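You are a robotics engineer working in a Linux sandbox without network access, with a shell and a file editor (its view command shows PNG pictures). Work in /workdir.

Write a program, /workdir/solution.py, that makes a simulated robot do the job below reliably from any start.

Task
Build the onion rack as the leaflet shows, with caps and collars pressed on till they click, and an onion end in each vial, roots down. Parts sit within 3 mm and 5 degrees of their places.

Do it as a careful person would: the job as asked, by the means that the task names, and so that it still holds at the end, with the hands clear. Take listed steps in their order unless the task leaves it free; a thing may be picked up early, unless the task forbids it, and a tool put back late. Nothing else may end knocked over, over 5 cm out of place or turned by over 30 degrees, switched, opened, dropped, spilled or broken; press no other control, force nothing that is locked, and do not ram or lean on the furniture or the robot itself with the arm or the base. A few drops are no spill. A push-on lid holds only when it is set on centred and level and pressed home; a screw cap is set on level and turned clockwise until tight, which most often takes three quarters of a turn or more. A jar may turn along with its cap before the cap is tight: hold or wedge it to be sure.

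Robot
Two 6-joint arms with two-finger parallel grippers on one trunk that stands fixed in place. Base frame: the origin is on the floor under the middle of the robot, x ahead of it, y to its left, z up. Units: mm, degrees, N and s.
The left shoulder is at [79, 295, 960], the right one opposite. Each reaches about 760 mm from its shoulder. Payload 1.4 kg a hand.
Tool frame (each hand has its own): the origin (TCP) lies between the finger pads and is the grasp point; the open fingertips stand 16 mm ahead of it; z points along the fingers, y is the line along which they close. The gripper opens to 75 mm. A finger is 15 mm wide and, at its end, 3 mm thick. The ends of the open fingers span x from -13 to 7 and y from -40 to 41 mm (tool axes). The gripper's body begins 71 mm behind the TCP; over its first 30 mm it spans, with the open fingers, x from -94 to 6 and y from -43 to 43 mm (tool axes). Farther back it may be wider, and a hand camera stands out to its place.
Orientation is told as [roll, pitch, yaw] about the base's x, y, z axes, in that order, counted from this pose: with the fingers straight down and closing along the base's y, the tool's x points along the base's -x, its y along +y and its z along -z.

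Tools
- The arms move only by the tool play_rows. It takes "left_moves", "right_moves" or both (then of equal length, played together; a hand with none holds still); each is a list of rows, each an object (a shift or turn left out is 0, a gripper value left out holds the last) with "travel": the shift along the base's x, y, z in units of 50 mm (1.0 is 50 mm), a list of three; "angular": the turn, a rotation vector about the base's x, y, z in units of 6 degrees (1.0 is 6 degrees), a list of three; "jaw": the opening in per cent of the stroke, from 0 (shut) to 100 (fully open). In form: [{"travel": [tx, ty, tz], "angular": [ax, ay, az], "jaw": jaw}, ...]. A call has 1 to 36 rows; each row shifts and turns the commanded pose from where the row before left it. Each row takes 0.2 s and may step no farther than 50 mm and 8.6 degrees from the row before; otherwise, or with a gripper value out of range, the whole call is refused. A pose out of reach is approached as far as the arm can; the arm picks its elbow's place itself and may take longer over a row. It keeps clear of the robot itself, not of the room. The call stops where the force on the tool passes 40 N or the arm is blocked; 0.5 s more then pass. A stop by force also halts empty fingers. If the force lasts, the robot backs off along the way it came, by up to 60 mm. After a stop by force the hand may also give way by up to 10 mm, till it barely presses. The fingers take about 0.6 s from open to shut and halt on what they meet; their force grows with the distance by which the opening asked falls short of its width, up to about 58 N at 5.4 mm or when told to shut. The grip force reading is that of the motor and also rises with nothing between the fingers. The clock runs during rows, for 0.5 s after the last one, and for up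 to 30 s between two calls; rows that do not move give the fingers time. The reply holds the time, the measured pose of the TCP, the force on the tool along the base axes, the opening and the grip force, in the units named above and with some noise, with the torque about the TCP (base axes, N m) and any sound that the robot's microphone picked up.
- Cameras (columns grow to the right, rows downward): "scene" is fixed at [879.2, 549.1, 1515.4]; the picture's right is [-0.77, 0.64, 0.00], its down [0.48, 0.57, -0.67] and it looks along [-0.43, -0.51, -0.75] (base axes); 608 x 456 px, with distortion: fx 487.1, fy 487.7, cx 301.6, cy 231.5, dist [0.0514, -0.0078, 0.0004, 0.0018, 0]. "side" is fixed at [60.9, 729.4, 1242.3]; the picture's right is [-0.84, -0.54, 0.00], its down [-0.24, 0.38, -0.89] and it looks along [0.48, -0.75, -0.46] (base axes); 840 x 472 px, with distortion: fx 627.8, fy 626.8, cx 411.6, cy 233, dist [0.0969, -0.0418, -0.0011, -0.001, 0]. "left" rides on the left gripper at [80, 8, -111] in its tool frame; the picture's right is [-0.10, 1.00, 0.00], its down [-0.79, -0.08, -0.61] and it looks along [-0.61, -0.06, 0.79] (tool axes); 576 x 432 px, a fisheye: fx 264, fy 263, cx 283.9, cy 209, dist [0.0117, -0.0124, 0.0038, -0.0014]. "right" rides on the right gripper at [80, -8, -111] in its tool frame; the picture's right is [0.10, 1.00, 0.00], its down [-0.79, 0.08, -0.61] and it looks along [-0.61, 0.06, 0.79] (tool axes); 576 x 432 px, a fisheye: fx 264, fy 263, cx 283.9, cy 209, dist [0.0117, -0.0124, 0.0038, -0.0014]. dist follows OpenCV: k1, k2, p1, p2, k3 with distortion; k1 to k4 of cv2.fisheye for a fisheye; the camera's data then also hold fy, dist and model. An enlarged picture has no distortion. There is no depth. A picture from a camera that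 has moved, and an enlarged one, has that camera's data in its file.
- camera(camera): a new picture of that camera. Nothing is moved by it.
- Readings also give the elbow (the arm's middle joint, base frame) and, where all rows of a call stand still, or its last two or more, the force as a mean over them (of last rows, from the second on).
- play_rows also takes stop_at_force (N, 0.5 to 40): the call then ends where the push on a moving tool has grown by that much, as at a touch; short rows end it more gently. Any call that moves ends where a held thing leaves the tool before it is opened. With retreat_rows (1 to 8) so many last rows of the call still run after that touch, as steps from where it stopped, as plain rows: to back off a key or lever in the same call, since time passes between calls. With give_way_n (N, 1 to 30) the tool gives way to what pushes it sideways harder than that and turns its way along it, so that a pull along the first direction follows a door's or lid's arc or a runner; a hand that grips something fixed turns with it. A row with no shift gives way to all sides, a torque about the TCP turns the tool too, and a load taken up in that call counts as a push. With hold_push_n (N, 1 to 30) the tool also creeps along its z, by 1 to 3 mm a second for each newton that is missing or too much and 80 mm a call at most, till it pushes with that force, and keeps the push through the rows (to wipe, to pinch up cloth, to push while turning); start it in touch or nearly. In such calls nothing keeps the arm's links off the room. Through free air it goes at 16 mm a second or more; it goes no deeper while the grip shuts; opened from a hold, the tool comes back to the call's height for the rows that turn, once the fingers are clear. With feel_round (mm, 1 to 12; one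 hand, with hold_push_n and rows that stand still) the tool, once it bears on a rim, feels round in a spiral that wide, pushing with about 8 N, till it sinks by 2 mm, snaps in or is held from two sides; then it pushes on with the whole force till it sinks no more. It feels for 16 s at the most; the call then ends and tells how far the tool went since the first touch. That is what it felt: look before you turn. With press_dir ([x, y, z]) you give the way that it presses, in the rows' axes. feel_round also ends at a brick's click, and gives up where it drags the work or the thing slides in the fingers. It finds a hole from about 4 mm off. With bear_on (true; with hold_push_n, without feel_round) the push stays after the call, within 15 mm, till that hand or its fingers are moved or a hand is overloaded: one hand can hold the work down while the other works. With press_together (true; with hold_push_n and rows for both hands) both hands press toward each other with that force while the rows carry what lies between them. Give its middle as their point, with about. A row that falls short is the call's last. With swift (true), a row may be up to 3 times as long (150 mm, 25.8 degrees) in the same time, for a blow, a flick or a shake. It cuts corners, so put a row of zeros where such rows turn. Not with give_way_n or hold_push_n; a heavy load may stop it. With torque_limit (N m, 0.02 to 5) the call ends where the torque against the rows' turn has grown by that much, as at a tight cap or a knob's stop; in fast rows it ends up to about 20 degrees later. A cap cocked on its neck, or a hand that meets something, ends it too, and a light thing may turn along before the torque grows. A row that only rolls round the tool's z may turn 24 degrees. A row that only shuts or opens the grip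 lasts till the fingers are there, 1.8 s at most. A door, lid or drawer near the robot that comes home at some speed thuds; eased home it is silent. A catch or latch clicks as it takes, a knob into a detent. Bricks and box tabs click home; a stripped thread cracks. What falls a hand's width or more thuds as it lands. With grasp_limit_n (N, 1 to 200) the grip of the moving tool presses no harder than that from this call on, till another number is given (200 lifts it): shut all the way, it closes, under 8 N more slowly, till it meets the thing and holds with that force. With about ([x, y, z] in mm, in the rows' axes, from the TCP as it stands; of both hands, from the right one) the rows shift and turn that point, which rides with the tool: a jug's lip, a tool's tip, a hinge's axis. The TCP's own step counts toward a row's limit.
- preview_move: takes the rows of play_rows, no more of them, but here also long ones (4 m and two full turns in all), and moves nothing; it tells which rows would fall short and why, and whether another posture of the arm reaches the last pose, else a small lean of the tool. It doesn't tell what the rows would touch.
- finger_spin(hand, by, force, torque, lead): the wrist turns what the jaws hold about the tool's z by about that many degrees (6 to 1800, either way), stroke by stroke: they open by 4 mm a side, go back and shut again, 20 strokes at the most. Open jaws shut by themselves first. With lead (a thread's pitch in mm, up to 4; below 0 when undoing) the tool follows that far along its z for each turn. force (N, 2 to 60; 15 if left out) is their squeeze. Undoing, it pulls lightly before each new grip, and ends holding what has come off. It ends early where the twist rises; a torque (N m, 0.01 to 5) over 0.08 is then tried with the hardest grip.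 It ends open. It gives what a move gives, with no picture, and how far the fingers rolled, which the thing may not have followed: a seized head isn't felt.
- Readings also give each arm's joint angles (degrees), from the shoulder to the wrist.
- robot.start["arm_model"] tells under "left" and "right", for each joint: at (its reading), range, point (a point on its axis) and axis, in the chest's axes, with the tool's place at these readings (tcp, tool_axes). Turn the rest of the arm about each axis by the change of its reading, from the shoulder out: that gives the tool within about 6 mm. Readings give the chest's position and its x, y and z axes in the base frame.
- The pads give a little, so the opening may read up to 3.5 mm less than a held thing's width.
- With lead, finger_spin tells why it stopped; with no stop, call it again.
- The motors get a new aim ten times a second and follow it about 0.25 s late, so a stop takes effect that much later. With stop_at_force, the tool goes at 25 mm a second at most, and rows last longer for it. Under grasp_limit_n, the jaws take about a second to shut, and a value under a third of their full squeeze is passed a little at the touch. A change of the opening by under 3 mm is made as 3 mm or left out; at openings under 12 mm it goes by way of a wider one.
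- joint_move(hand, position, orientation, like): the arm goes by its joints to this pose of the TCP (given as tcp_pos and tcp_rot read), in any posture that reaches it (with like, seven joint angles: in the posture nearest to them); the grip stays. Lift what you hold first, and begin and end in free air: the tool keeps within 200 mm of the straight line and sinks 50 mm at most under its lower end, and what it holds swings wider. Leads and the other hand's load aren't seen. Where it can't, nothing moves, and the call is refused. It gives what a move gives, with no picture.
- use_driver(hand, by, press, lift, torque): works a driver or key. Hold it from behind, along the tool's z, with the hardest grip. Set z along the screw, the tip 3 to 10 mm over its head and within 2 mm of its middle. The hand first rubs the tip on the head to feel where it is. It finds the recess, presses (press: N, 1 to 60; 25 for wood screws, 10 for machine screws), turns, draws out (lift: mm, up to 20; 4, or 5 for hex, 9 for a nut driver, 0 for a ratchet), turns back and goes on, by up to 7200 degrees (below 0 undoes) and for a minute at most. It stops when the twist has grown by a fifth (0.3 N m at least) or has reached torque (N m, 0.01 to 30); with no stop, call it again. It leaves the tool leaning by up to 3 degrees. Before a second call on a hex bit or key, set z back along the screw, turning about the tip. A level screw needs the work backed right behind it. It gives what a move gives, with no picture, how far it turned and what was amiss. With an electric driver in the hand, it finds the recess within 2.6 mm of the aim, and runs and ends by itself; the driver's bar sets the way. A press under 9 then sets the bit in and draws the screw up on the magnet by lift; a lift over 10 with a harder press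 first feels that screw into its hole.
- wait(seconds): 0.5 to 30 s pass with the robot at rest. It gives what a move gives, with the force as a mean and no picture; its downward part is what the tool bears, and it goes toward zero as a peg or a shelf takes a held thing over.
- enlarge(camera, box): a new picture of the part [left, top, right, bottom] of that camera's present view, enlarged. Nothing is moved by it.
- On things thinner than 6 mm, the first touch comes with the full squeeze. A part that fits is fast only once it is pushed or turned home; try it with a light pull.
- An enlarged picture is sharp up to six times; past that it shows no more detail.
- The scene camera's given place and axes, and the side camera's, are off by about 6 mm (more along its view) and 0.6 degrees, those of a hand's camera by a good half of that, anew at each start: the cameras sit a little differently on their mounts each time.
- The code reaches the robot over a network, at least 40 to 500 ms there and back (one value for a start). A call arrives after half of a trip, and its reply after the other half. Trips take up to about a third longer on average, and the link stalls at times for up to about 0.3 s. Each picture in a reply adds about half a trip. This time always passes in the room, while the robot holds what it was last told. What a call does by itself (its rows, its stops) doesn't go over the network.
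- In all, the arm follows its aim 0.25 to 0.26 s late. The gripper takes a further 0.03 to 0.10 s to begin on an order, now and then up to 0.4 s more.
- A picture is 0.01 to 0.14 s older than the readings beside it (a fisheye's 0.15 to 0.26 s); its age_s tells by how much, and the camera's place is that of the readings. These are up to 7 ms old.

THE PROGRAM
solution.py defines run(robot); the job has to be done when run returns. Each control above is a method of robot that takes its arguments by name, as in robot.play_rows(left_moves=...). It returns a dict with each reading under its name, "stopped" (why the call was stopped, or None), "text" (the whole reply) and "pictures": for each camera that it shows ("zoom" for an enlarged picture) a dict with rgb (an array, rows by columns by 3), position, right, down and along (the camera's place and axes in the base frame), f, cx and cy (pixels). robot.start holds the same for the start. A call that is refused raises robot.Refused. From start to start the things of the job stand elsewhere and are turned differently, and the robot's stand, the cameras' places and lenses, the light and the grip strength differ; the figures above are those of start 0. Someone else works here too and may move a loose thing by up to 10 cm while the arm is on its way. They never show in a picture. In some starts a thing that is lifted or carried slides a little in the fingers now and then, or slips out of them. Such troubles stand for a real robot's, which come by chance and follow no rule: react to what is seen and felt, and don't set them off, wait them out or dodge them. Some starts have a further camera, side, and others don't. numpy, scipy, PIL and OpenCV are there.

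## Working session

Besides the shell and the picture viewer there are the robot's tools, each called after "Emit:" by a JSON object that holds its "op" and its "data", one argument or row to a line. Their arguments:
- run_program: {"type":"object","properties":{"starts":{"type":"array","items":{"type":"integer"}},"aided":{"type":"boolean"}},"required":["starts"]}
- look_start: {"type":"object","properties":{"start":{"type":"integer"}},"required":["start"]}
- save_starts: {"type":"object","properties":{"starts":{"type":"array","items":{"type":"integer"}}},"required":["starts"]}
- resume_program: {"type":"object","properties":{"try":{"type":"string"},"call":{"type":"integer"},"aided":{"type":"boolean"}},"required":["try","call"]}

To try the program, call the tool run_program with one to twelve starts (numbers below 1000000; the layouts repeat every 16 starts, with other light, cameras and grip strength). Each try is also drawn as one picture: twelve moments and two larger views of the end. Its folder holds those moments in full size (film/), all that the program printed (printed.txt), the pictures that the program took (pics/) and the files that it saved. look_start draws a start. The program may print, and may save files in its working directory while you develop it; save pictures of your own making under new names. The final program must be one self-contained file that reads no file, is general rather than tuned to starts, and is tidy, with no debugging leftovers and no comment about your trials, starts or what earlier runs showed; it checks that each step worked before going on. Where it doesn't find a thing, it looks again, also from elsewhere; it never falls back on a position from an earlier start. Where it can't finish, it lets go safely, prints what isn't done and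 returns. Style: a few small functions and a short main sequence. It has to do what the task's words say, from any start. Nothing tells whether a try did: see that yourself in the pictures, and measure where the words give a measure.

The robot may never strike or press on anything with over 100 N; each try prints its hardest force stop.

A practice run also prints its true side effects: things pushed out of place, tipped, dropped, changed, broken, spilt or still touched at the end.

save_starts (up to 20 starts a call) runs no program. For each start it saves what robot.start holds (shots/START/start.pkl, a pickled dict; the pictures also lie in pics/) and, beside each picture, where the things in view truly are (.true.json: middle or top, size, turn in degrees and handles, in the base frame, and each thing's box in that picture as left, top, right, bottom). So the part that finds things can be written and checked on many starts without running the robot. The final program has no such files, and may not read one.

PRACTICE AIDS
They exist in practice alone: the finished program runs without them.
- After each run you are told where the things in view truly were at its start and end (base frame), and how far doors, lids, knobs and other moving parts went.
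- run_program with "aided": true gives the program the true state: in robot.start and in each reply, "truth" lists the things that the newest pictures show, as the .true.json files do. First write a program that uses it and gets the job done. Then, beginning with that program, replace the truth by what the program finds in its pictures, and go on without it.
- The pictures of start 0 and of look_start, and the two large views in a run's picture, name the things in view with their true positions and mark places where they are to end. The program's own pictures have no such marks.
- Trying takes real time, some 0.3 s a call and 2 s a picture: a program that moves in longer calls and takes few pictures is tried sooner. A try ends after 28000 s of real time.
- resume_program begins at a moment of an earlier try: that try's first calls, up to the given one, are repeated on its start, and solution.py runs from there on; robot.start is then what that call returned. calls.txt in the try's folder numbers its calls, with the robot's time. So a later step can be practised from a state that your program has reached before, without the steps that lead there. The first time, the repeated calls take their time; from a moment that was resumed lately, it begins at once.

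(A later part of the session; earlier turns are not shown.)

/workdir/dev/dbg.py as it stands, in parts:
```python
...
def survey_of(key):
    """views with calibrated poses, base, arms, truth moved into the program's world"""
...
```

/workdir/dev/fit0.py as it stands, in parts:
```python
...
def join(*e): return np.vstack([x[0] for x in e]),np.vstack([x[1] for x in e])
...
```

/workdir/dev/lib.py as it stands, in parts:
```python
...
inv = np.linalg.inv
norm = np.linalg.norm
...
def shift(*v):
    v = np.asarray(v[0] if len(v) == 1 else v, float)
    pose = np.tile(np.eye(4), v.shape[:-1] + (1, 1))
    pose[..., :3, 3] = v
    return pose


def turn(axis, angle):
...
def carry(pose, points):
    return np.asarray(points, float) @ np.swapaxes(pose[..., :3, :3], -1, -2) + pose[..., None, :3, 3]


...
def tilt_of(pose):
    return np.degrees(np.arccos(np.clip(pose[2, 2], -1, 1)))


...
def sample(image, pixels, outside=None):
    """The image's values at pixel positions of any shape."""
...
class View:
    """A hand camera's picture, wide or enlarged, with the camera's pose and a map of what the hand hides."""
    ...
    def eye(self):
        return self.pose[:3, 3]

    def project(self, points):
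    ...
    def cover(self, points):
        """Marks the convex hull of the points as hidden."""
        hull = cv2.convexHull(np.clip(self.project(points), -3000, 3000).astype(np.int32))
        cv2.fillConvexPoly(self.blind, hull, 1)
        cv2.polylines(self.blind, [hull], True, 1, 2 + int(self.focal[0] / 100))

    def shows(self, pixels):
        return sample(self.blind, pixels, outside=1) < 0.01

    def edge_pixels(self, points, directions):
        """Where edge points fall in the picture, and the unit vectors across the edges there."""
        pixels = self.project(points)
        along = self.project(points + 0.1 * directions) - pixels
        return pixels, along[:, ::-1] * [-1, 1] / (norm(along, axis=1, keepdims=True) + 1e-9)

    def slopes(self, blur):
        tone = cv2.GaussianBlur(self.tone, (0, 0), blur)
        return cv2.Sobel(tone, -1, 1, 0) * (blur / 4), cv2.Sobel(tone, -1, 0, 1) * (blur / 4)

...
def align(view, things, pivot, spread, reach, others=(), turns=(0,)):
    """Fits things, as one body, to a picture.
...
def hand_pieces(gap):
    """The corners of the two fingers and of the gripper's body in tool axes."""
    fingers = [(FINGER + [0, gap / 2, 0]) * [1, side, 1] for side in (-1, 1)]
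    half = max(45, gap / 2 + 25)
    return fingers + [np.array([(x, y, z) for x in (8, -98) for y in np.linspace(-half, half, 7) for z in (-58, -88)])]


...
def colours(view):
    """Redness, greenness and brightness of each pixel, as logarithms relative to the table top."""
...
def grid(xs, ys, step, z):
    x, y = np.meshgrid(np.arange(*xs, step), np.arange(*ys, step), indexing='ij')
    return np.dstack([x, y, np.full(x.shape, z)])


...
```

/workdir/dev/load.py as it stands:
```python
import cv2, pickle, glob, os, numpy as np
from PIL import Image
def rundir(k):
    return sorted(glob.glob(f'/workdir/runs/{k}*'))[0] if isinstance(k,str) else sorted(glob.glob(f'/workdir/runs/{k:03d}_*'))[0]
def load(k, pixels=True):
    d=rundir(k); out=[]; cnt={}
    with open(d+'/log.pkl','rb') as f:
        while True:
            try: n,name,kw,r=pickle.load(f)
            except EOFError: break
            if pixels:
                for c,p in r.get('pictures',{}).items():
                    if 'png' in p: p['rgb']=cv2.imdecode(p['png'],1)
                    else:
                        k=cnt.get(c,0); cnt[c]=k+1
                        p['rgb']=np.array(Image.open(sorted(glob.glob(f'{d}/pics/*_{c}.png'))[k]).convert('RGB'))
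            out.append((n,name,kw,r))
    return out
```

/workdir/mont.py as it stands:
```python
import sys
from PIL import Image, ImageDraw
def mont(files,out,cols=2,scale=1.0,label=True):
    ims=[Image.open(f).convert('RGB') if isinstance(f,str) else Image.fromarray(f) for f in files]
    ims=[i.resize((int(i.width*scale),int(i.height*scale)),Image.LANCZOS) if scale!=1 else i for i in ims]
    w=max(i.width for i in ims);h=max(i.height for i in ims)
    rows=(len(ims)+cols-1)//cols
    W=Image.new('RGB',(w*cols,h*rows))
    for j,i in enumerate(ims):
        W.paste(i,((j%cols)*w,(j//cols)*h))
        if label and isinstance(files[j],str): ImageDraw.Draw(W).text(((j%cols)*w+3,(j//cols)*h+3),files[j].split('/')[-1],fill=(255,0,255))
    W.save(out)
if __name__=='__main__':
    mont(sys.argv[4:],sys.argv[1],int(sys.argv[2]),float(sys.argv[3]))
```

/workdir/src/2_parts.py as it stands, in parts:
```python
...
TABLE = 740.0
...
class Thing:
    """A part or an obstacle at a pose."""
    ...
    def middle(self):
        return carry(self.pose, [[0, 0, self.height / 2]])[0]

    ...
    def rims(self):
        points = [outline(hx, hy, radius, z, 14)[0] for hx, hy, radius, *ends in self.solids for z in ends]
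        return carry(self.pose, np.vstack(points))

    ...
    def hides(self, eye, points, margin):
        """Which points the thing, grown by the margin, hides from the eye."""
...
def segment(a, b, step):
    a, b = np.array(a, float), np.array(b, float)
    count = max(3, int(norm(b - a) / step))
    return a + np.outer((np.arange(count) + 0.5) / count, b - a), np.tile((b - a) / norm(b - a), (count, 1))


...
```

View /tmp/m2.png

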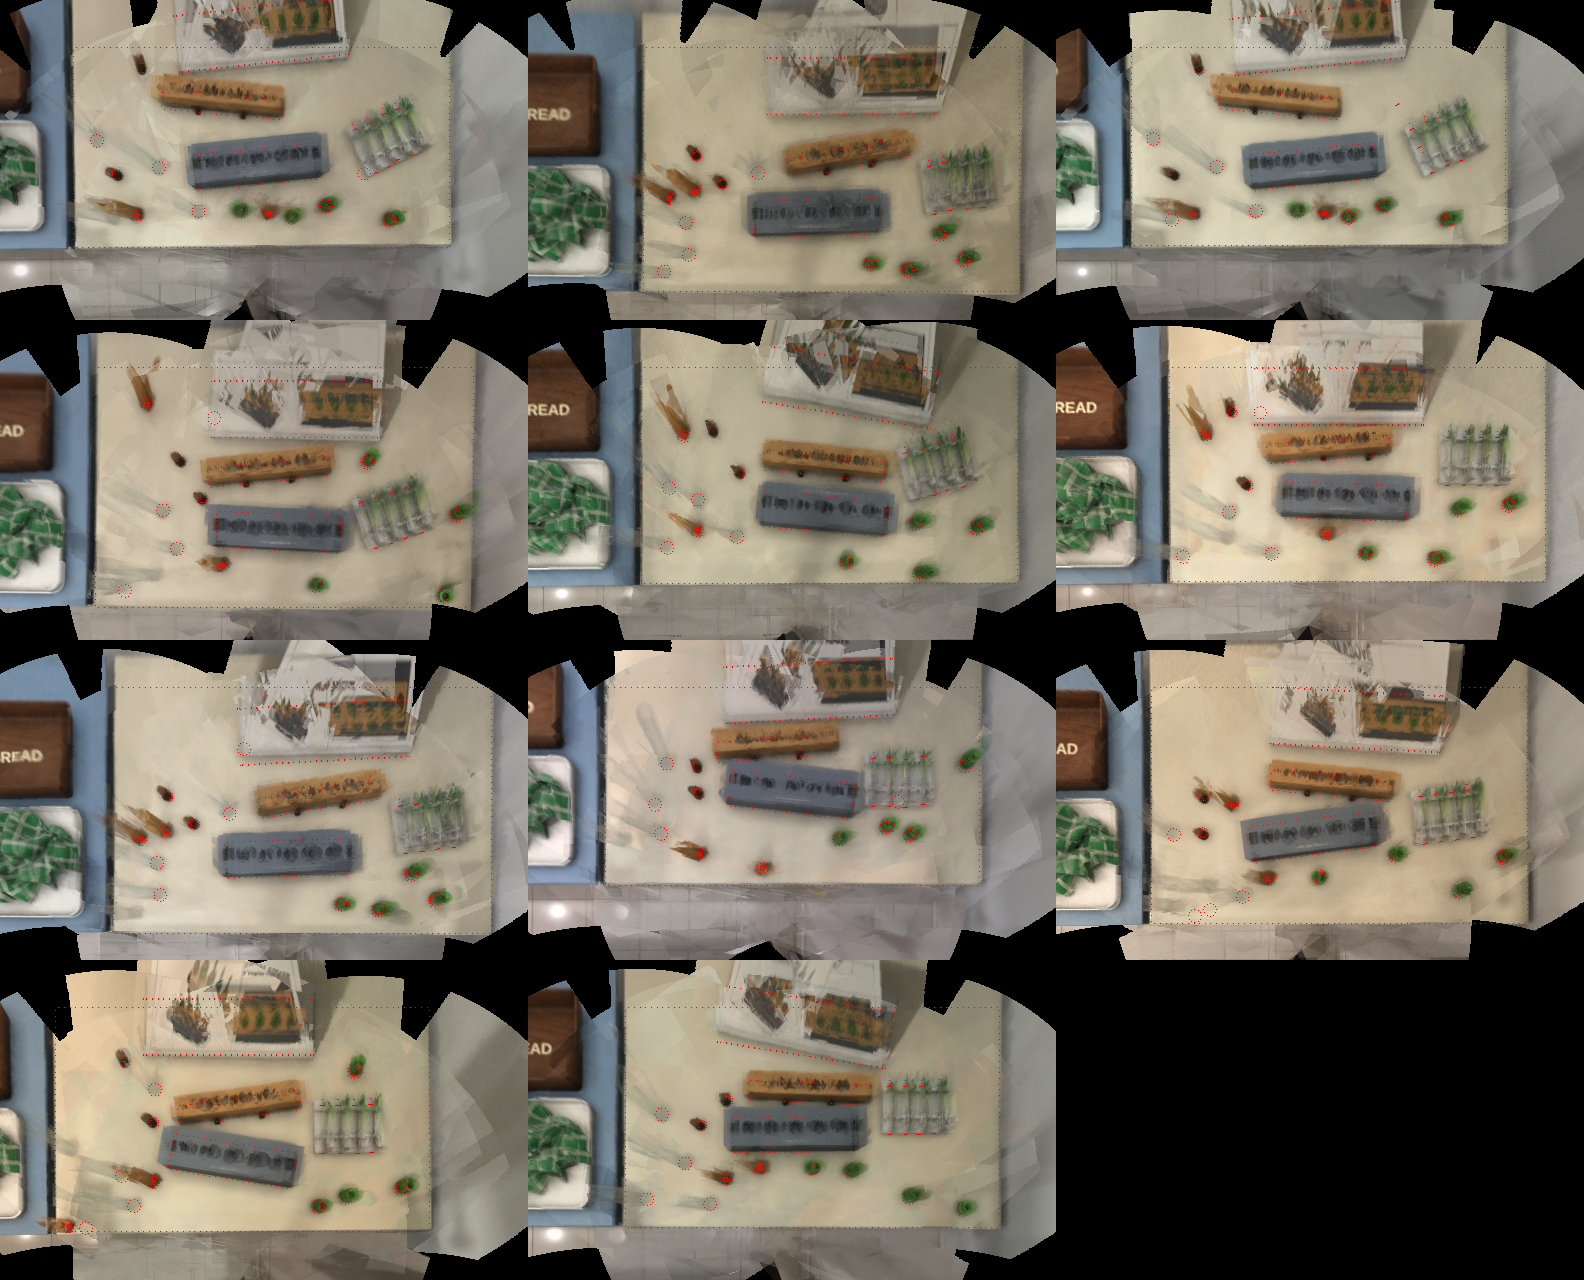

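```bash
cd /workdir/dev; cat > t15.py <<'E'
from dbg import *
exec(open('find.py').read())
ims=[]
for key in ('007_start22','007_start23','007_start19'):
    views,base,arms,things=survey_of(key)
    for i in (1,2,3):
        v=views[i]; red,green,bright=np.moveaxis(colours(v),2,0)
        ok=((np.abs(red)<.14)&(np.abs(green)<.05)&(bright>-.8))*(1-v.blind)
        loc=cv2.GaussianBlur(red*ok,(0,0),25)/(cv2.GaussianBlur(ok,(0,0),25)+1e-3)
        a=np.clip(128+1500*(red-loc),0,255)*ok
        im=np.dstack([a]*3).astype(np.uint8)
        ims+=[v.rgb,im]
mont(ims,'/tmp/m1.png',6,.55)
E
python t15.py
```

```text
(no output)
```

View /tmp/m1.png

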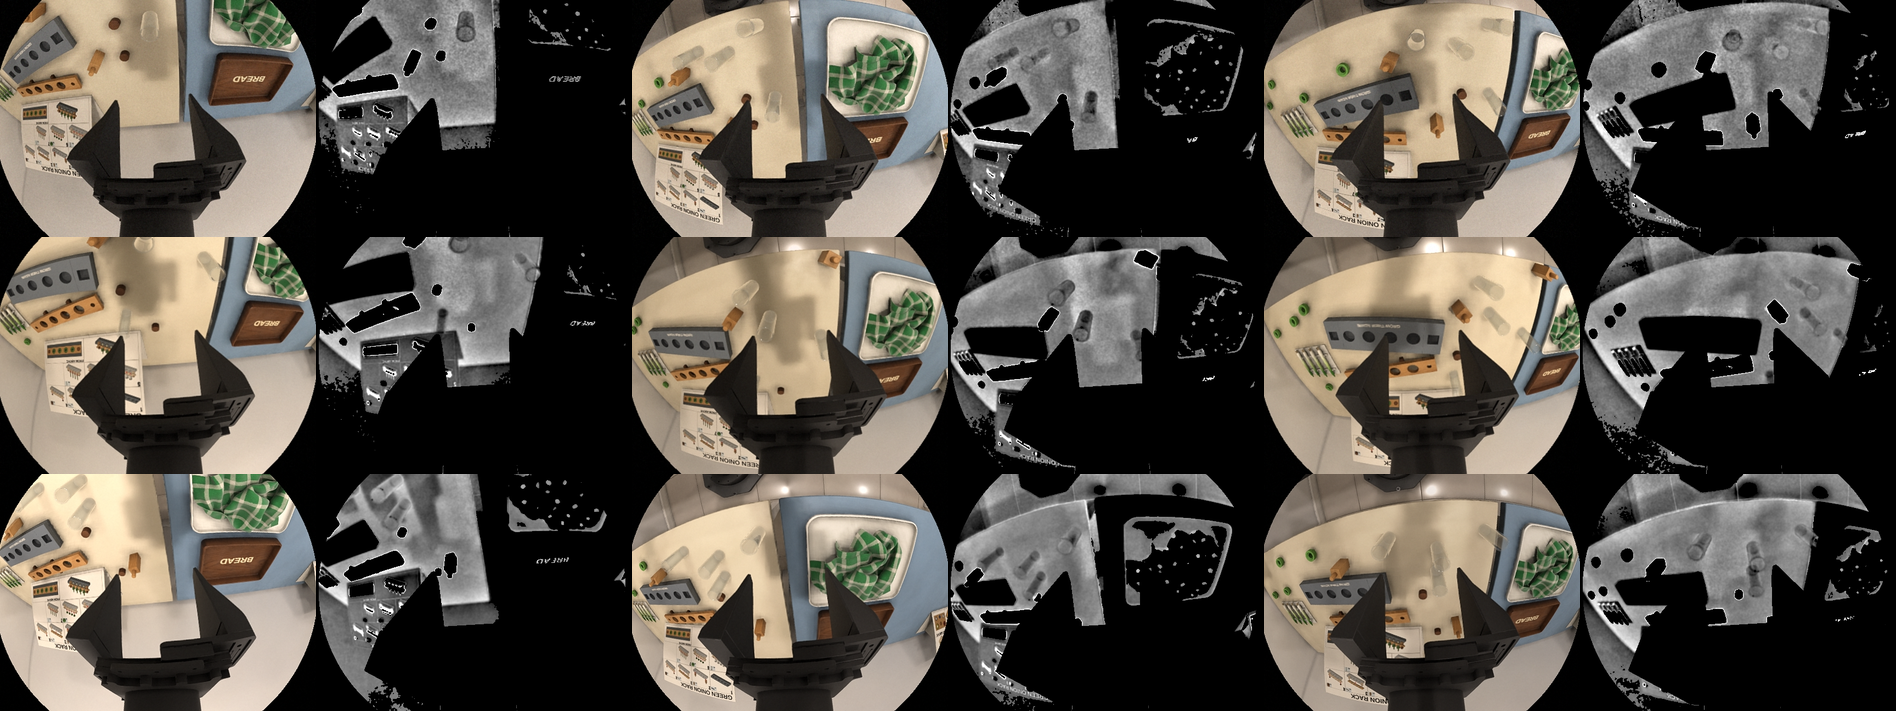

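```bash
cd /workdir; cat > dev/find.py <<'E'


def paint(image, pixels, value, margin=3):
    hull = cv2.convexHull(np.clip(pixels, -3000, 3000).astype(np.int32))
    cv2.fillConvexPoly(image, hull, value)
    cv2.polylines(image, [hull], True, value, margin)


def contrast(slopes, pixels, across):
    du, dv = (sample(slope, pixels) for slope in slopes)
    cu, cv = across[..., :1], across[..., 1:]
    return norm(du * cu + dv * cv, axis=-1) - norm(dv * cu - du * cv, axis=-1)


def unexplained(view, known):
    """Where a picture shows neither the hand nor a known thing."""
    free = 1 - view.blind
    for thing in known:
        paint(free, view.project(thing.rims), 0)
    return free


def nearness(view, points):
    return np.clip(2 - norm(points - view.eye, axis=-1) / 330, 0, 1)


def likeness(view, kind):
    """How much each pixel has a kind's colour, from 0 to 1."""
    red, green, bright = np.moveaxis(colours(view), 2, 0)
    if kind == 'table':
        return 1.0 * (red > -0.04) * (bright > -0.8)
    if kind in ('collar', 'onion'):
        return np.clip((green - 0.06) / 0.35, 0, 1)
    return np.clip(red / 0.15 - 1.3, 0, 1) * ((green < -0.01) == (kind == 'cap'))


def vote(views, kind, points, known):
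    """For points in space, the share of the views in which they have a kind's colour."""
    votes = weights = 0
    for view in views:
        pixels = view.project(points)
        weight = sample(unexplained(view, known), pixels, outside=0) * nearness(view, points)
        votes, weights = votes + weight * sample(likeness(view, kind), pixels), weights + weight
    return votes / (weights + 0.15)


def attitudes(kind):
    """The ways in which a kind of part rests over the origin."""
    if kind == 'rail':
        return [turn('z', yaw) @ shift(0, 0, height) for yaw in range(0, 180, 3) for height in (12, 0)]
    if kind == 'onion':
        return [turn('z', yaw) @ shift(-80, 0, height) @ turn('y', 90) for yaw in range(0, 360, 5) for height in (19, 5.5)]
    return [np.eye(4)]


def colour_maps(views, kind, known, cells):
    """For each attitude, how well a part on each cell fits the views' colours."""
    heights = (np.arange(6, 84, 15) if kind == 'post' else np.arange(5, 24, 6.5))[:, None, None, None] * Z
    votes = vote(views, kind, cells + heights, known)
    half = 4 * int(np.abs(Thing(kind, attitudes(kind)[0]).rims[:, :2]).max() / 4 + 5)
    window = grid((-half, half + 1), (-half, half + 1), 4, 0) + heights
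    for pose in attitudes(kind):
        distance = Thing(kind, pose).distance(window)
        inside = np.clip(0.3 - distance / 3, 0, 1)
        if kind == 'onion':
            inside *= np.interp(carry(inv(pose), window)[..., 2], [30, 105], [-0.3, 1])
        around = (distance > 7) & (distance < 15) & inside.any(axis=(1, 2), keepdims=True)
        kernels = inside / np.abs(inside).sum() - around / around.sum()
        yield sum(cv2.filter2D(layer, -1, kernel, borderType=0) for layer, kernel in zip(votes, kernels) if kernel.any())


def edge_merit(view, poses, edges, free, blur, strong):
    """For each pose, the share of the edges that the view shows at all, and the share that it confirms."""
    points, directions = carry(poses, edges[0]), edges[1] @ np.swapaxes(poses[..., :3, :3], -1, -2)
    pixels, across = view.edge_pixels(points.reshape(-1, 3), directions.reshape(-1, 3))
    shown = sample(free, pixels, outside=0)
    confirmed = shown * np.clip(contrast(view.slopes(blur), pixels, across) / strong, -1, 1)
    return np.array([shown, confirmed]).reshape(2, len(poses), -1).mean(2)


def edge_maps(views, kind, known, cells):
    """For each attitude, how well a round part on each cell fits the views' edges."""
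    edges = [column[::6] for column in Thing(kind, np.eye(4)).edges([300, 0, 300])]
    for pose in attitudes(kind):
        votes = weights = 0
        for view in views:
            near = nearness(view, cells) * (1.0 * view.shows(view.project(cells + 20 * Z)))
            poses = shift(cells[near > 0]) @ pose
            ex, ey, _ = (inv(poses) @ view.pose[:, 3])[:, :3].T
            shares = np.zeros((2, *near.shape))
            if len(poses):
                poses = poses @ turn('z', np.degrees(np.arctan2(ey, ex)))
                shares[:, near > 0] = edge_merit(view, poses, edges, unexplained(view, known), BLUR, STRONG)
            votes, weights = votes + near * ndimage.maximum_filter(shares[1], DIL), weights + near * shares[0]
        yield votes / (weights + 0.7)
BLUR,STRONG,DIL=1.3,0.25,2

def candidates(views, kind, known, table):
    """Parts of a kind at the poses that the views speak for, each with its merit, the best first."""
    low, high = table.rims.min(0), table.rims.max(0)
    cells = grid((low[0], high[0]), (low[1], high[1]), 4, TABLE)
    maps = list((edge_maps if kind == 'vial' else colour_maps)(views, kind, known, cells))
    merit, best = np.max(maps, 0), np.argmax(maps, 0)
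    peaks = np.argwhere((merit == ndimage.maximum_filter(merit, 9)) & (merit > 0.1))
    found = [(merit[i, j], shift(cells[i, j]) @ attitudes(kind)[best[i, j]]) for i, j in peaks]
    return sorted(found, key=lambda candidate: -candidate[0])


def confirm(views, part, others):
    """Fits a part in the views that show it best, and gives the share of its edges that they confirm."""
    def sight(view):
        points = part.rims
        shown = view.shows(view.project(points)) & ~np.any([other.hides(view.eye, points, 0) for other in others], 0)
        return shown.mean() ** 3 / norm(part.middle - view.eye)
    turns = range(-45, 45, 9) if part.kind == 'post' else (0,)
    yaw = 0.01 if part.kind in ('cap', 'vial', 'collar') else 3
    fits = [align(view, [part], shift(part.middle), [4, 4, 1.5, 0.01, 0.01, yaw], 7, others, turns)
            for view in sorted(views, key=sight)[-3:]]
    part.pose = max(fits, key=lambda fit: fit[1])[0] @ part.pose
    return np.mean([share for _, share in fits])


def find_leaflet(views):
    """The leaning leaflet, by the edges of its board."""
    poses = np.array([shift(x, y, TABLE) @ turn('z', yaw) @ turn('y', 28)
                      for x in range(600, 860, 8) for y in range(-300, 200, 8) for yaw in range(-12, 13, 3)])
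    corners = [(0, -212, 300), (0, -212, 0), (0, 212, 0), (0, 212, 300)]
    edges = [np.vstack(column) for column in zip(*(segment(corners[i - 1], corners[i], 35) for i in range(4)))]
    merit = sum(edge_merit(view, poses, edges, 1 - view.blind, 2, 0.5)[1] for view in views)
    return Thing('leaflet', poses[merit.argmax()]), merit.max()


def find_table(views, known):
    """The part of the table top that is in reach, as the rectangle that has the table's colour."""
    cells = grid((170, 830), (-720, 560), 5, TABLE)
    top = vote(views, 'table', cells, known) > 0.5
    labels = ndimage.label(ndimage.binary_opening(top, iterations=2))[0]
    top = labels == np.bincount(labels.ravel(), top.ravel() * (labels.ravel() > 0)).argmax()
    xs, ys = cells[top.sum(1) > 60, 0, 0], cells[0, top.sum(0) > 25, 1]
    centre = (xs[0] + 830) / 2, (ys[0] + ys[-1]) / 2, TABLE
    return Thing('table', shift(centre), [((830 - xs[0]) / 2, (ys[-1] - ys[0]) / 2, 0, -30, 0)])
E
cd dev; cat > t16.py <<'E'
from dbg import *
import time
exec(open('find.py').read())
keys=['006_start0','006_start4']+['007_start%d'%i for i in range(16,24)]+['015_start24']
BLUR,STRONG,DIL=eval(sys.argv[1])
for key in keys:
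    views,base,arms,things=survey_of(key); t0=time.time()
    leaf,m=find_leaflet(views); known=[Thing('base',base),leaf]; table=find_table(views,known); known+=[t for t in things if t.kind not in('base','vial')]
    t0=time.time(); out=[]; C=candidates(views,'vial',known,table)[:6]
    for m,P in C:
        t=Thing('vial',P); sh=confirm(views,t,known); T=min([s for s in things if s.kind=='vial'],key=lambda s:norm(s.middle-t.middle)); e=norm(T.middle-t.middle)
        out.append('%.2f/%.2f:'%(m,sh)+('%.0f'%e if e<25 else str(t.middle.astype(int)[:2])))
    print(key,table.rims.min(0)[:2],table.rims.max(0)[1],*out,'%.0fs'%(time.time()-t0))
E
python t16.py 1.3,.25,2 > /tmp/o1 & python t16.py 1.0,.15,2 > /tmp/o2; wait; cat /tmp/o1; echo; cat /tmp/o2
```

```text
006_start0 [ 330. -525.] 415.0 0.80/0.59:8 0.75/0.55:3 0.72/0.30:[508 -95] 0.71/0.33:[501 -50] 0.61/0.31:[417 -74] 0.60/0.36:[500  23] 9s
006_start4 [ 220. -630.] 315.0 0.83/0.48:[ 368 -118] 0.69/0.52:5 0.68/0.39:[ 376 -168] 0.62/0.60:3 0.56/0.52:8 0.51/0.37:[465 178] 8s
007_start16 [ 335. -525.] 410.0 0.77/0.34:[501 -68] 0.75/0.60:5 0.75/0.62:8 0.74/0.34:[501 -77] 0.71/0.28:[ 504 -110] 0.69/0.34:[505 -41] 7s
007_start17 [ 230. -585.] 360.0 0.80/0.32:[ 390 -130] 0.80/0.31:[384 -43] 0.79/0.32:[396 -72] 0.74/0.51:10 0.68/0.58:4 0.65/0.37:[ 385 -156] 4s
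007_start18 [ 290. -625.] 315.0 1.20/0.36:[ 440 -118] 0.99/0.40:[434 -86] 0.95/0.31:[ 430 -146] 0.68/0.56:4 0.63/0.56:9 0.52/0.40:[424 174] 10s
007_start19 [ 295. -625.] 315.0 0.84/0.41:[412 -83] 0.74/0.60:8 0.73/0.63:4 0.72/0.43:[ 463 -126] 0.70/0.48:2 0.67/0.37:[ 462 -183] 10s
007_start20 [ 215. -630.] 315.0 0.83/0.39:[ 366 -154] 0.73/0.33:[ 376 -128] 0.73/0.51:2 0.65/0.51:2 0.61/0.64:9 0.57/0.35:[378 -75] 9s
007_start21 [ 335. -530.] 405.0 0.77/0.34:[ 522 -144] 0.75/0.38:[ 516 -191] 0.72/0.29:[538  18] 0.69/0.30:[532 -28] 0.67/0.29:[531 -69] 0.66/0.52:8 5s
007_start22 [ 240. -580.] 360.0 1.02/0.36:[426 -53] 0.98/0.37:[423 -34] 0.66/0.66:4 0.62/0.63:8 0.57/0.63:4 0.53/0.65:4 6s
007_start23 [ 270. -475.] 460.0 1.31/0.33:[420   6] 0.72/0.34:[409 -36] 0.65/0.72:5 0.65/0.56:7 0.64/0.33:[421  82] 0.63/0.43:[405 -58] 8s
015_start24 [ 280. -580.] 355.0 1.40/0.45:[426  23] 0.85/0.32:[473 -47] 0.74/0.42:[399 101] 0.72/0.62:12 0.71/0.64:3 0.66/0.21:[482 -23] 7s

006_start0 [ 330. -525.] 415.0 0.82/0.59:8 0.77/0.55:3 0.74/0.30:[ 505 -102] 0.73/0.33:[501 -50] 0.63/0.60:3 0.62/0.31:[417 -74] 7s
006_start4 [ 220. -630.] 315.0 0.84/0.48:[ 368 -118] 0.73/0.52:5 0.71/0.39:[ 376 -168] 0.66/0.60:3 0.59/0.48:[377 -87] 0.58/0.52:8 8s
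007_start16 [ 335. -525.] 410.0 0.80/0.34:[501 -68] 0.78/0.34:[501 -77] 0.77/0.60:5 0.75/0.62:8 0.74/0.34:[505 -41] 0.72/0.28:[ 504 -110] 7s
007_start17 [ 230. -585.] 360.0 0.85/0.32:[ 390 -130] 0.84/0.31:[384 -43] 0.76/0.51:10 0.76/0.32:[396 -72] 0.70/0.58:4 0.66/0.37:[ 385 -157] 8s
007_start18 [ 290. -625.] 315.0 1.22/0.36:[ 440 -118] 1.00/0.40:[434 -86] 0.95/0.31:[ 431 -145] 0.70/0.56:4 0.64/0.56:9 0.54/0.58:4 9s
007_start19 [ 295. -625.] 315.0 0.84/0.41:[412 -83] 0.75/0.60:8 0.75/0.63:4 0.73/0.43:[ 463 -126] 0.72/0.48:2 0.70/0.37:[ 462 -183] 9s
007_start20 [ 215. -630.] 315.0 0.85/0.39:[ 366 -154] 0.77/0.33:[ 376 -128] 0.75/0.51:2 0.66/0.51:2 0.63/0.64:9 0.57/0.35:[378 -75] 9s
007_start21 [ 335. -530.] 405.0 0.78/0.34:[ 522 -144] 0.73/0.38:[ 516 -191] 0.72/0.29:[538  18] 0.71/0.30:[532 -28] 0.69/0.29:[531 -69] 0.68/0.52:8 7s
007_start22 [ 240. -580.] 360.0 1.04/0.36:[426 -53] 0.99/0.37:[423 -34] 0.65/0.66:4 0.63/0.63:8 0.61/0.35:[416  29] 0.59/0.63:4 6s
007_start23 [ 270. -475.] 460.0 1.30/0.33:[420   6] 0.76/0.34:[409 -36] 0.69/0.72:5 0.69/0.43:[405 -58] 0.66/0.56:7 0.61/0.44:[278 417] 8s
015_start24 [ 280. -580.] 355.0 1.41/0.45:[426  23] 0.88/0.32:[473 -47] 0.76/0.42:[399 101] 0.73/0.58:9 0.71/0.64:3 0.71/0.38:[483 -79] 7s
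```

```bash
cd /workdir/dev; python - <<'E'
p='find.py'; s=open(p).read()
s=s.replace("votes, weights = votes + near * ndimage.maximum_filter(shares[1], DIL), weights + near * shares[0]","shares = ndimage.maximum_filter(shares, (1, DIL, DIL))\n            votes, weights = votes + near * shares[1], weights + near * shares[0]")
s=s.replace("    peaks = np.argwhere(","    merit *= np.min([thing.distance(cells + 14 * Z) for thing in known], 0) > 6\n    peaks = np.argwhere(")
open(p,'w').write(s)
E
python t16.py 1.3,.25,2 > /tmp/o1 & python t16.py 1.0,.15,1 > /tmp/o2; wait; cut -d']' -f2- /tmp/o1; echo; cut -d']' -f2- /tmp/o2
```

```text
 415.0 0.79/0.55:8 0.74/0.55:3 0.58/0.57:3 0.54/0.73:13 0.42/0.33:[ 401 -120] 0.37/0.44:[446 105] 8s
 315.0 0.68/0.52:5 0.62/0.60:3 0.53/0.52:8 0.49/0.63:8 0.39/0.46:[349 -85] 0.35/0.44:[ 366 -432] 8s
 410.0 0.74/0.62:8 0.73/0.60:5 0.62/0.63:4 0.57/0.60:12 0.43/0.35:[ 403 -121] 0.38/0.44:[449 104] 4s
 360.0 0.73/0.51:10 0.68/0.58:4 0.52/0.51:6 0.50/0.44:12 0.40/0.44:[ 361 -120] 0.37/0.34:[ 288 -180] 9s
 315.0 0.67/0.56:4 0.62/0.56:9 0.51/0.57:4 0.42/0.60:6 0.36/0.30:[ 410 -120] 0.34/0.35:[ 298 -203] 7s
 315.0 0.73/0.63:4 0.72/0.60:8 0.70/0.48:2 0.49/0.56:7 0.36/0.34:[ 365 -169] 0.34/0.49:[ 687 -301] 10s
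 315.0 0.71/0.51:2 0.65/0.51:2 0.59/0.64:9 0.51/0.69:3 0.39/0.33:[669 -18] 0.37/0.39:[350 -79] 5s
 405.0 0.65/0.52:8 0.63/0.61:4 0.63/0.65:5 0.52/0.55:4 0.38/0.43:[508 285] 0.37/0.25:[338  16] 6s
 360.0 0.64/0.66:4 0.62/0.63:8 0.57/0.63:4 0.53/0.65:4 0.41/0.39:[ 317 -397] 0.39/0.56:[275 160] 8s
 460.0 0.65/0.72:5 0.61/0.56:7 0.56/0.70:1 0.47/0.54:[284 407] 0.44/0.58:6 0.39/0.47:[276 336] 7s
 355.0 0.71/0.64:3 0.71/0.62:12 0.63/0.63:8 0.48/0.63:4 0.40/0.34:[308 135] 0.40/0.27:[ 320 -465] 9s

 415.0 0.75/0.59:8 0.68/0.65:5 0.54/0.73:13 0.52/0.56:3 0.35/0.33:[ 401 -122] 0.31/0.60:[812 130] 9s
 315.0 0.65/0.52:5 0.53/0.58:8 0.52/0.53:3 0.49/0.66:6 0.35/0.45:[352 -89] 0.31/0.50:[256 124] 7s
 410.0 0.68/0.63:5 0.67/0.57:8 0.61/0.63:4 0.57/0.53:11 0.38/0.36:[ 403 -121] 0.30/0.45:[449  96] 6s
 360.0 0.67/0.55:10 0.59/0.58:4 0.44/0.51:6 0.43/0.58:11 0.36/0.41:[ 367 -125] 0.36/0.34:[374 -55] 5s
 315.0 0.61/0.57:4 0.59/0.58:9 0.45/0.57:4 0.40/0.61:6 0.34/0.35:[ 409 -135] 0.30/0.34:[ 401 -245] 6s
 315.0 0.67/0.56:7 0.65/0.64:4 0.63/0.48:2 0.46/0.63:3 0.33/0.34:[ 365 -169] 0.29/0.30:[429 189] 9s
 315.0 0.67/0.56:4 0.54/0.51:2 0.53/0.64:9 0.47/0.69:3 0.36/0.36:[252 120] 0.36/0.29:[689 -27] 5s
 405.0 0.63/0.48:7 0.61/0.68:5 0.57/0.61:4 0.44/0.55:5 0.34/0.29:[336  15] 0.34/0.40:[ 799 -333] 6s
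 360.0 0.57/0.66:4 0.54/0.64:4 0.50/0.63:8 0.46/0.65:4 0.39/0.41:[ 318 -405] 0.35/0.53:[275 132] 7s
 460.0 0.62/0.63:5 0.61/0.58:6 0.53/0.66:1 0.47/0.54:[284 407] 0.45/0.58:6 0.36/0.54:[285 328] 4s
 355.0 0.68/0.58:9 0.64/0.64:3 0.59/0.63:10 0.49/0.61:4 0.37/0.27:[ 320 -465] 0.37/0.36:[ 291 -489] 7s
```

```bash
cd /workdir/dev; cat > t17.py <<'E'
from dbg import *
import time
def fit(view,part,tool,others,angles):
    pivot=tool@shift(0,0,8)@turn('x',90); out=[]
    for angle in angles:
        P=pivot@turn('z',angle)@inv(pivot)@part.pose
        for spread,reach in ([2.5,2.5,1.5,1,1,2],6),([2,2,1,1,1,1.5],2):
            move,share=align(view,[Thing(part.kind,P)],pivot,spread,reach,others); P=move@P
        out.append((share,angle,P))
    return out
for key in sys.argv[1:]:
    L=load(key); pics={n:(list(r['pictures'].values())[0],r.get('truth',[])) for n,name,kw,r in L if name in('camera','enlarge')}; done=set()
    for n,name,kw,r in L:
        if name=='note' and kw.get('what')=='align' and kw['pic'] not in done and abs(kw['pivot'][2,2])<.5 and kw['things'][0][0] in('rail','vial'):
            done.add(kw['pic']); p,T=pics[kw['pic']]; v=View(p); v.pose=kw['pose']
            for piece in hand_pieces(kw['gap']): v.cover(carry(kw['tool'],piece))
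            part=Thing(*kw['things'][0]); T=sorted([t for t in T if t['name'].endswith(part.kind)],key=lambda t:norm(t['centre']-part.middle))
            if kw['gap']<5: continue
            t0=time.time(); out=fit(v,part,kw['tool'],[Thing(*t) for t in kw['others']],range(-36,13,6) if part.kind=='rail' else range(-16,17,4))
            b=max(out,key=lambda o:o[0]); print(key[-2:],kw['pic'],part.kind,'true',T[0]['tilt'],'got %.0f'%tilt_of(b[2]),' '.join('%.0f:%d'%(tilt_of(o[2]),100*o[0]) for o in out),'%.1fs'%(time.time()-t0))
E
python t17.py 016_start18 016_start20 015_start24 015_start22 015_start19
```

```text
18 58 rail true 1 got 1 34:37 29:38 23:41 16:39 8:45 0:72 1:74 5:63 6:62 0.4s
18 74 rail true 2 got 1 37:51 29:64 25:44 16:34 12:47 2:37 1:79 5:58 13:33 0.4s
18 90 rail true 23 got 32 32:53 26:30 22:45 12:37 10:36 4:25 5:32 10:40 16:28 0.4s
18 106 rail true 1 got 1 35:50 28:62 27:40 12:49 9:49 1:79 1:80 4:58 13:41 0.4s
18 122 rail true 1 got 1 35:52 28:66 26:42 17:39 12:49 3:43 1:78 1:76 13:34 0.4s
18 138 rail true 2 got 2 34:46 29:61 24:38 15:44 10:45 2:78 3:75 3:75 8:51 0.4s
18 166 rail true 15 got 15 34:30 26:54 21:29 17:37 11:32 2:26 4:42 15:79 15:79 0.4s
18 182 rail true 34 got 38 38:55 30:42 21:34 18:32 13:34 6:22 4:32 9:39 14:37 0.4s
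18 198 rail true 1 got 1 34:36 29:36 23:41 17:39 11:42 0:77 1:78 1:78 11:43 0.4s
18 214 rail true 14 got 14 36:46 27:57 23:43 15:41 11:38 5:40 1:53 14:82 14:81 0.4s
18 230 rail true 19 got 20 32:52 27:45 20:66 15:52 9:30 3:38 4:44 9:41 15:49 0.4s
18 246 rail true 11 got 12 29:36 25:55 22:36 14:53 10:61 4:48 3:43 12:78 16:51 0.4s
18 262 rail true 17 got 17 34:56 27:47 23:40 15:45 10:68 3:41 3:46 10:44 17:77 0.4s
20 53 rail true 0 got 0 34:31 28:38 23:38 19:33 11:36 0:83 0:82 0:82 5:54 0.4s
20 69 rail true 0 got 1 35:47 28:61 24:41 20:38 14:40 6:40 0:81 1:87 5:57 0.4s
20 85 rail true 12 got 13 36:46 25:43 23:54 15:49 8:59 2:42 4:29 12:74 13:75 0.3s
20 101 rail true 2 got 2 35:46 29:55 23:40 17:32 10:42 3:39 2:83 6:53 9:47 0.4s
20 117 rail true 1 got 1 36:48 29:57 24:28 20:35 13:40 5:42 1:81 1:82 14:39 0.4s
20 133 rail true 2 got 2 33:40 28:57 25:38 18:42 12:40 5:43 2:83 2:83 6:54 0.4s
20 161 rail true 13 got 13 35:37 28:42 23:35 15:32 10:37 5:34 3:42 13:82 13:82 0.4s
20 177 rail true 34 got 36 36:47 29:40 24:44 17:24 11:27 5:25 2:23 9:38 13:34 0.3s
20 193 rail true 14 got 14 30:37 26:32 20:31 14:37 7:39 4:39 4:42 14:89 14:89 0.4s
20 209 rail true 11 got 11 36:41 28:43 22:35 16:35 11:34 6:36 0:41 11:86 11:87 0.4s
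20 225 rail true 22 got 38 38:57 30:44 24:45 15:37 11:20 8:36 0:38 7:45 12:38 0.4s
20 241 rail true 22 got 36 36:56 30:44 24:45 15:42 9:24 5:36 1:35 7:47 21:49 0.4s
20 257 rail true 9 got 9 32:38 26:39 23:40 15:46 11:60 5:48 4:40 9:81 13:52 0.4s
24 94 rail true 2 got 2 38:45 28:31 23:36 18:33 13:24 8:30 2:72 2:74 10:49 0.4s
24 154 vial true 0 got 1 15:57 10:62 8:66 1:81 1:66 5:77 9:74 13:68 15:61 0.4s
24 163 vial true 14 got 6 7:55 2:54 3:60 6:61 9:52 14:52 17:51 22:54 25:49 0.3s
24 182 vial true 2 got 7 15:46 13:43 5:49 4:68 2:63 4:68 7:73 12:58 17:49 0.4s
24 202 vial true 1 got 2 14:49 9:47 6:49 2:65 2:75 7:65 8:71 14:64 17:69 0.4s
24 208 vial true 5 got 5 12:57 8:63 5:87 0:82 4:77 8:72 10:72 15:82 18:65 0.4s
24 226 vial true 1 got 1 16:53 12:54 8:45 3:60 1:87 3:84 6:72 12:64 16:56 0.4s
22 94 rail true 0 got 0 36:57 31:22 24:33 19:35 11:28 0:75 0:75 6:49 12:31 0.4s
22 103 rail true 6 got 14 37:23 33:28 24:24 20:25 14:28 9:25 2:26 6:27 9:27 0.4s
19 98 rail true 14 got 14 36:40 29:49 24:38 17:33 12:38 5:37 3:41 6:33 14:80 0.4s
19 104 rail true 13 got 14 35:62 29:42 22:38 16:26 9:38 5:28 3:23 6:32 14:77 0.4s
```

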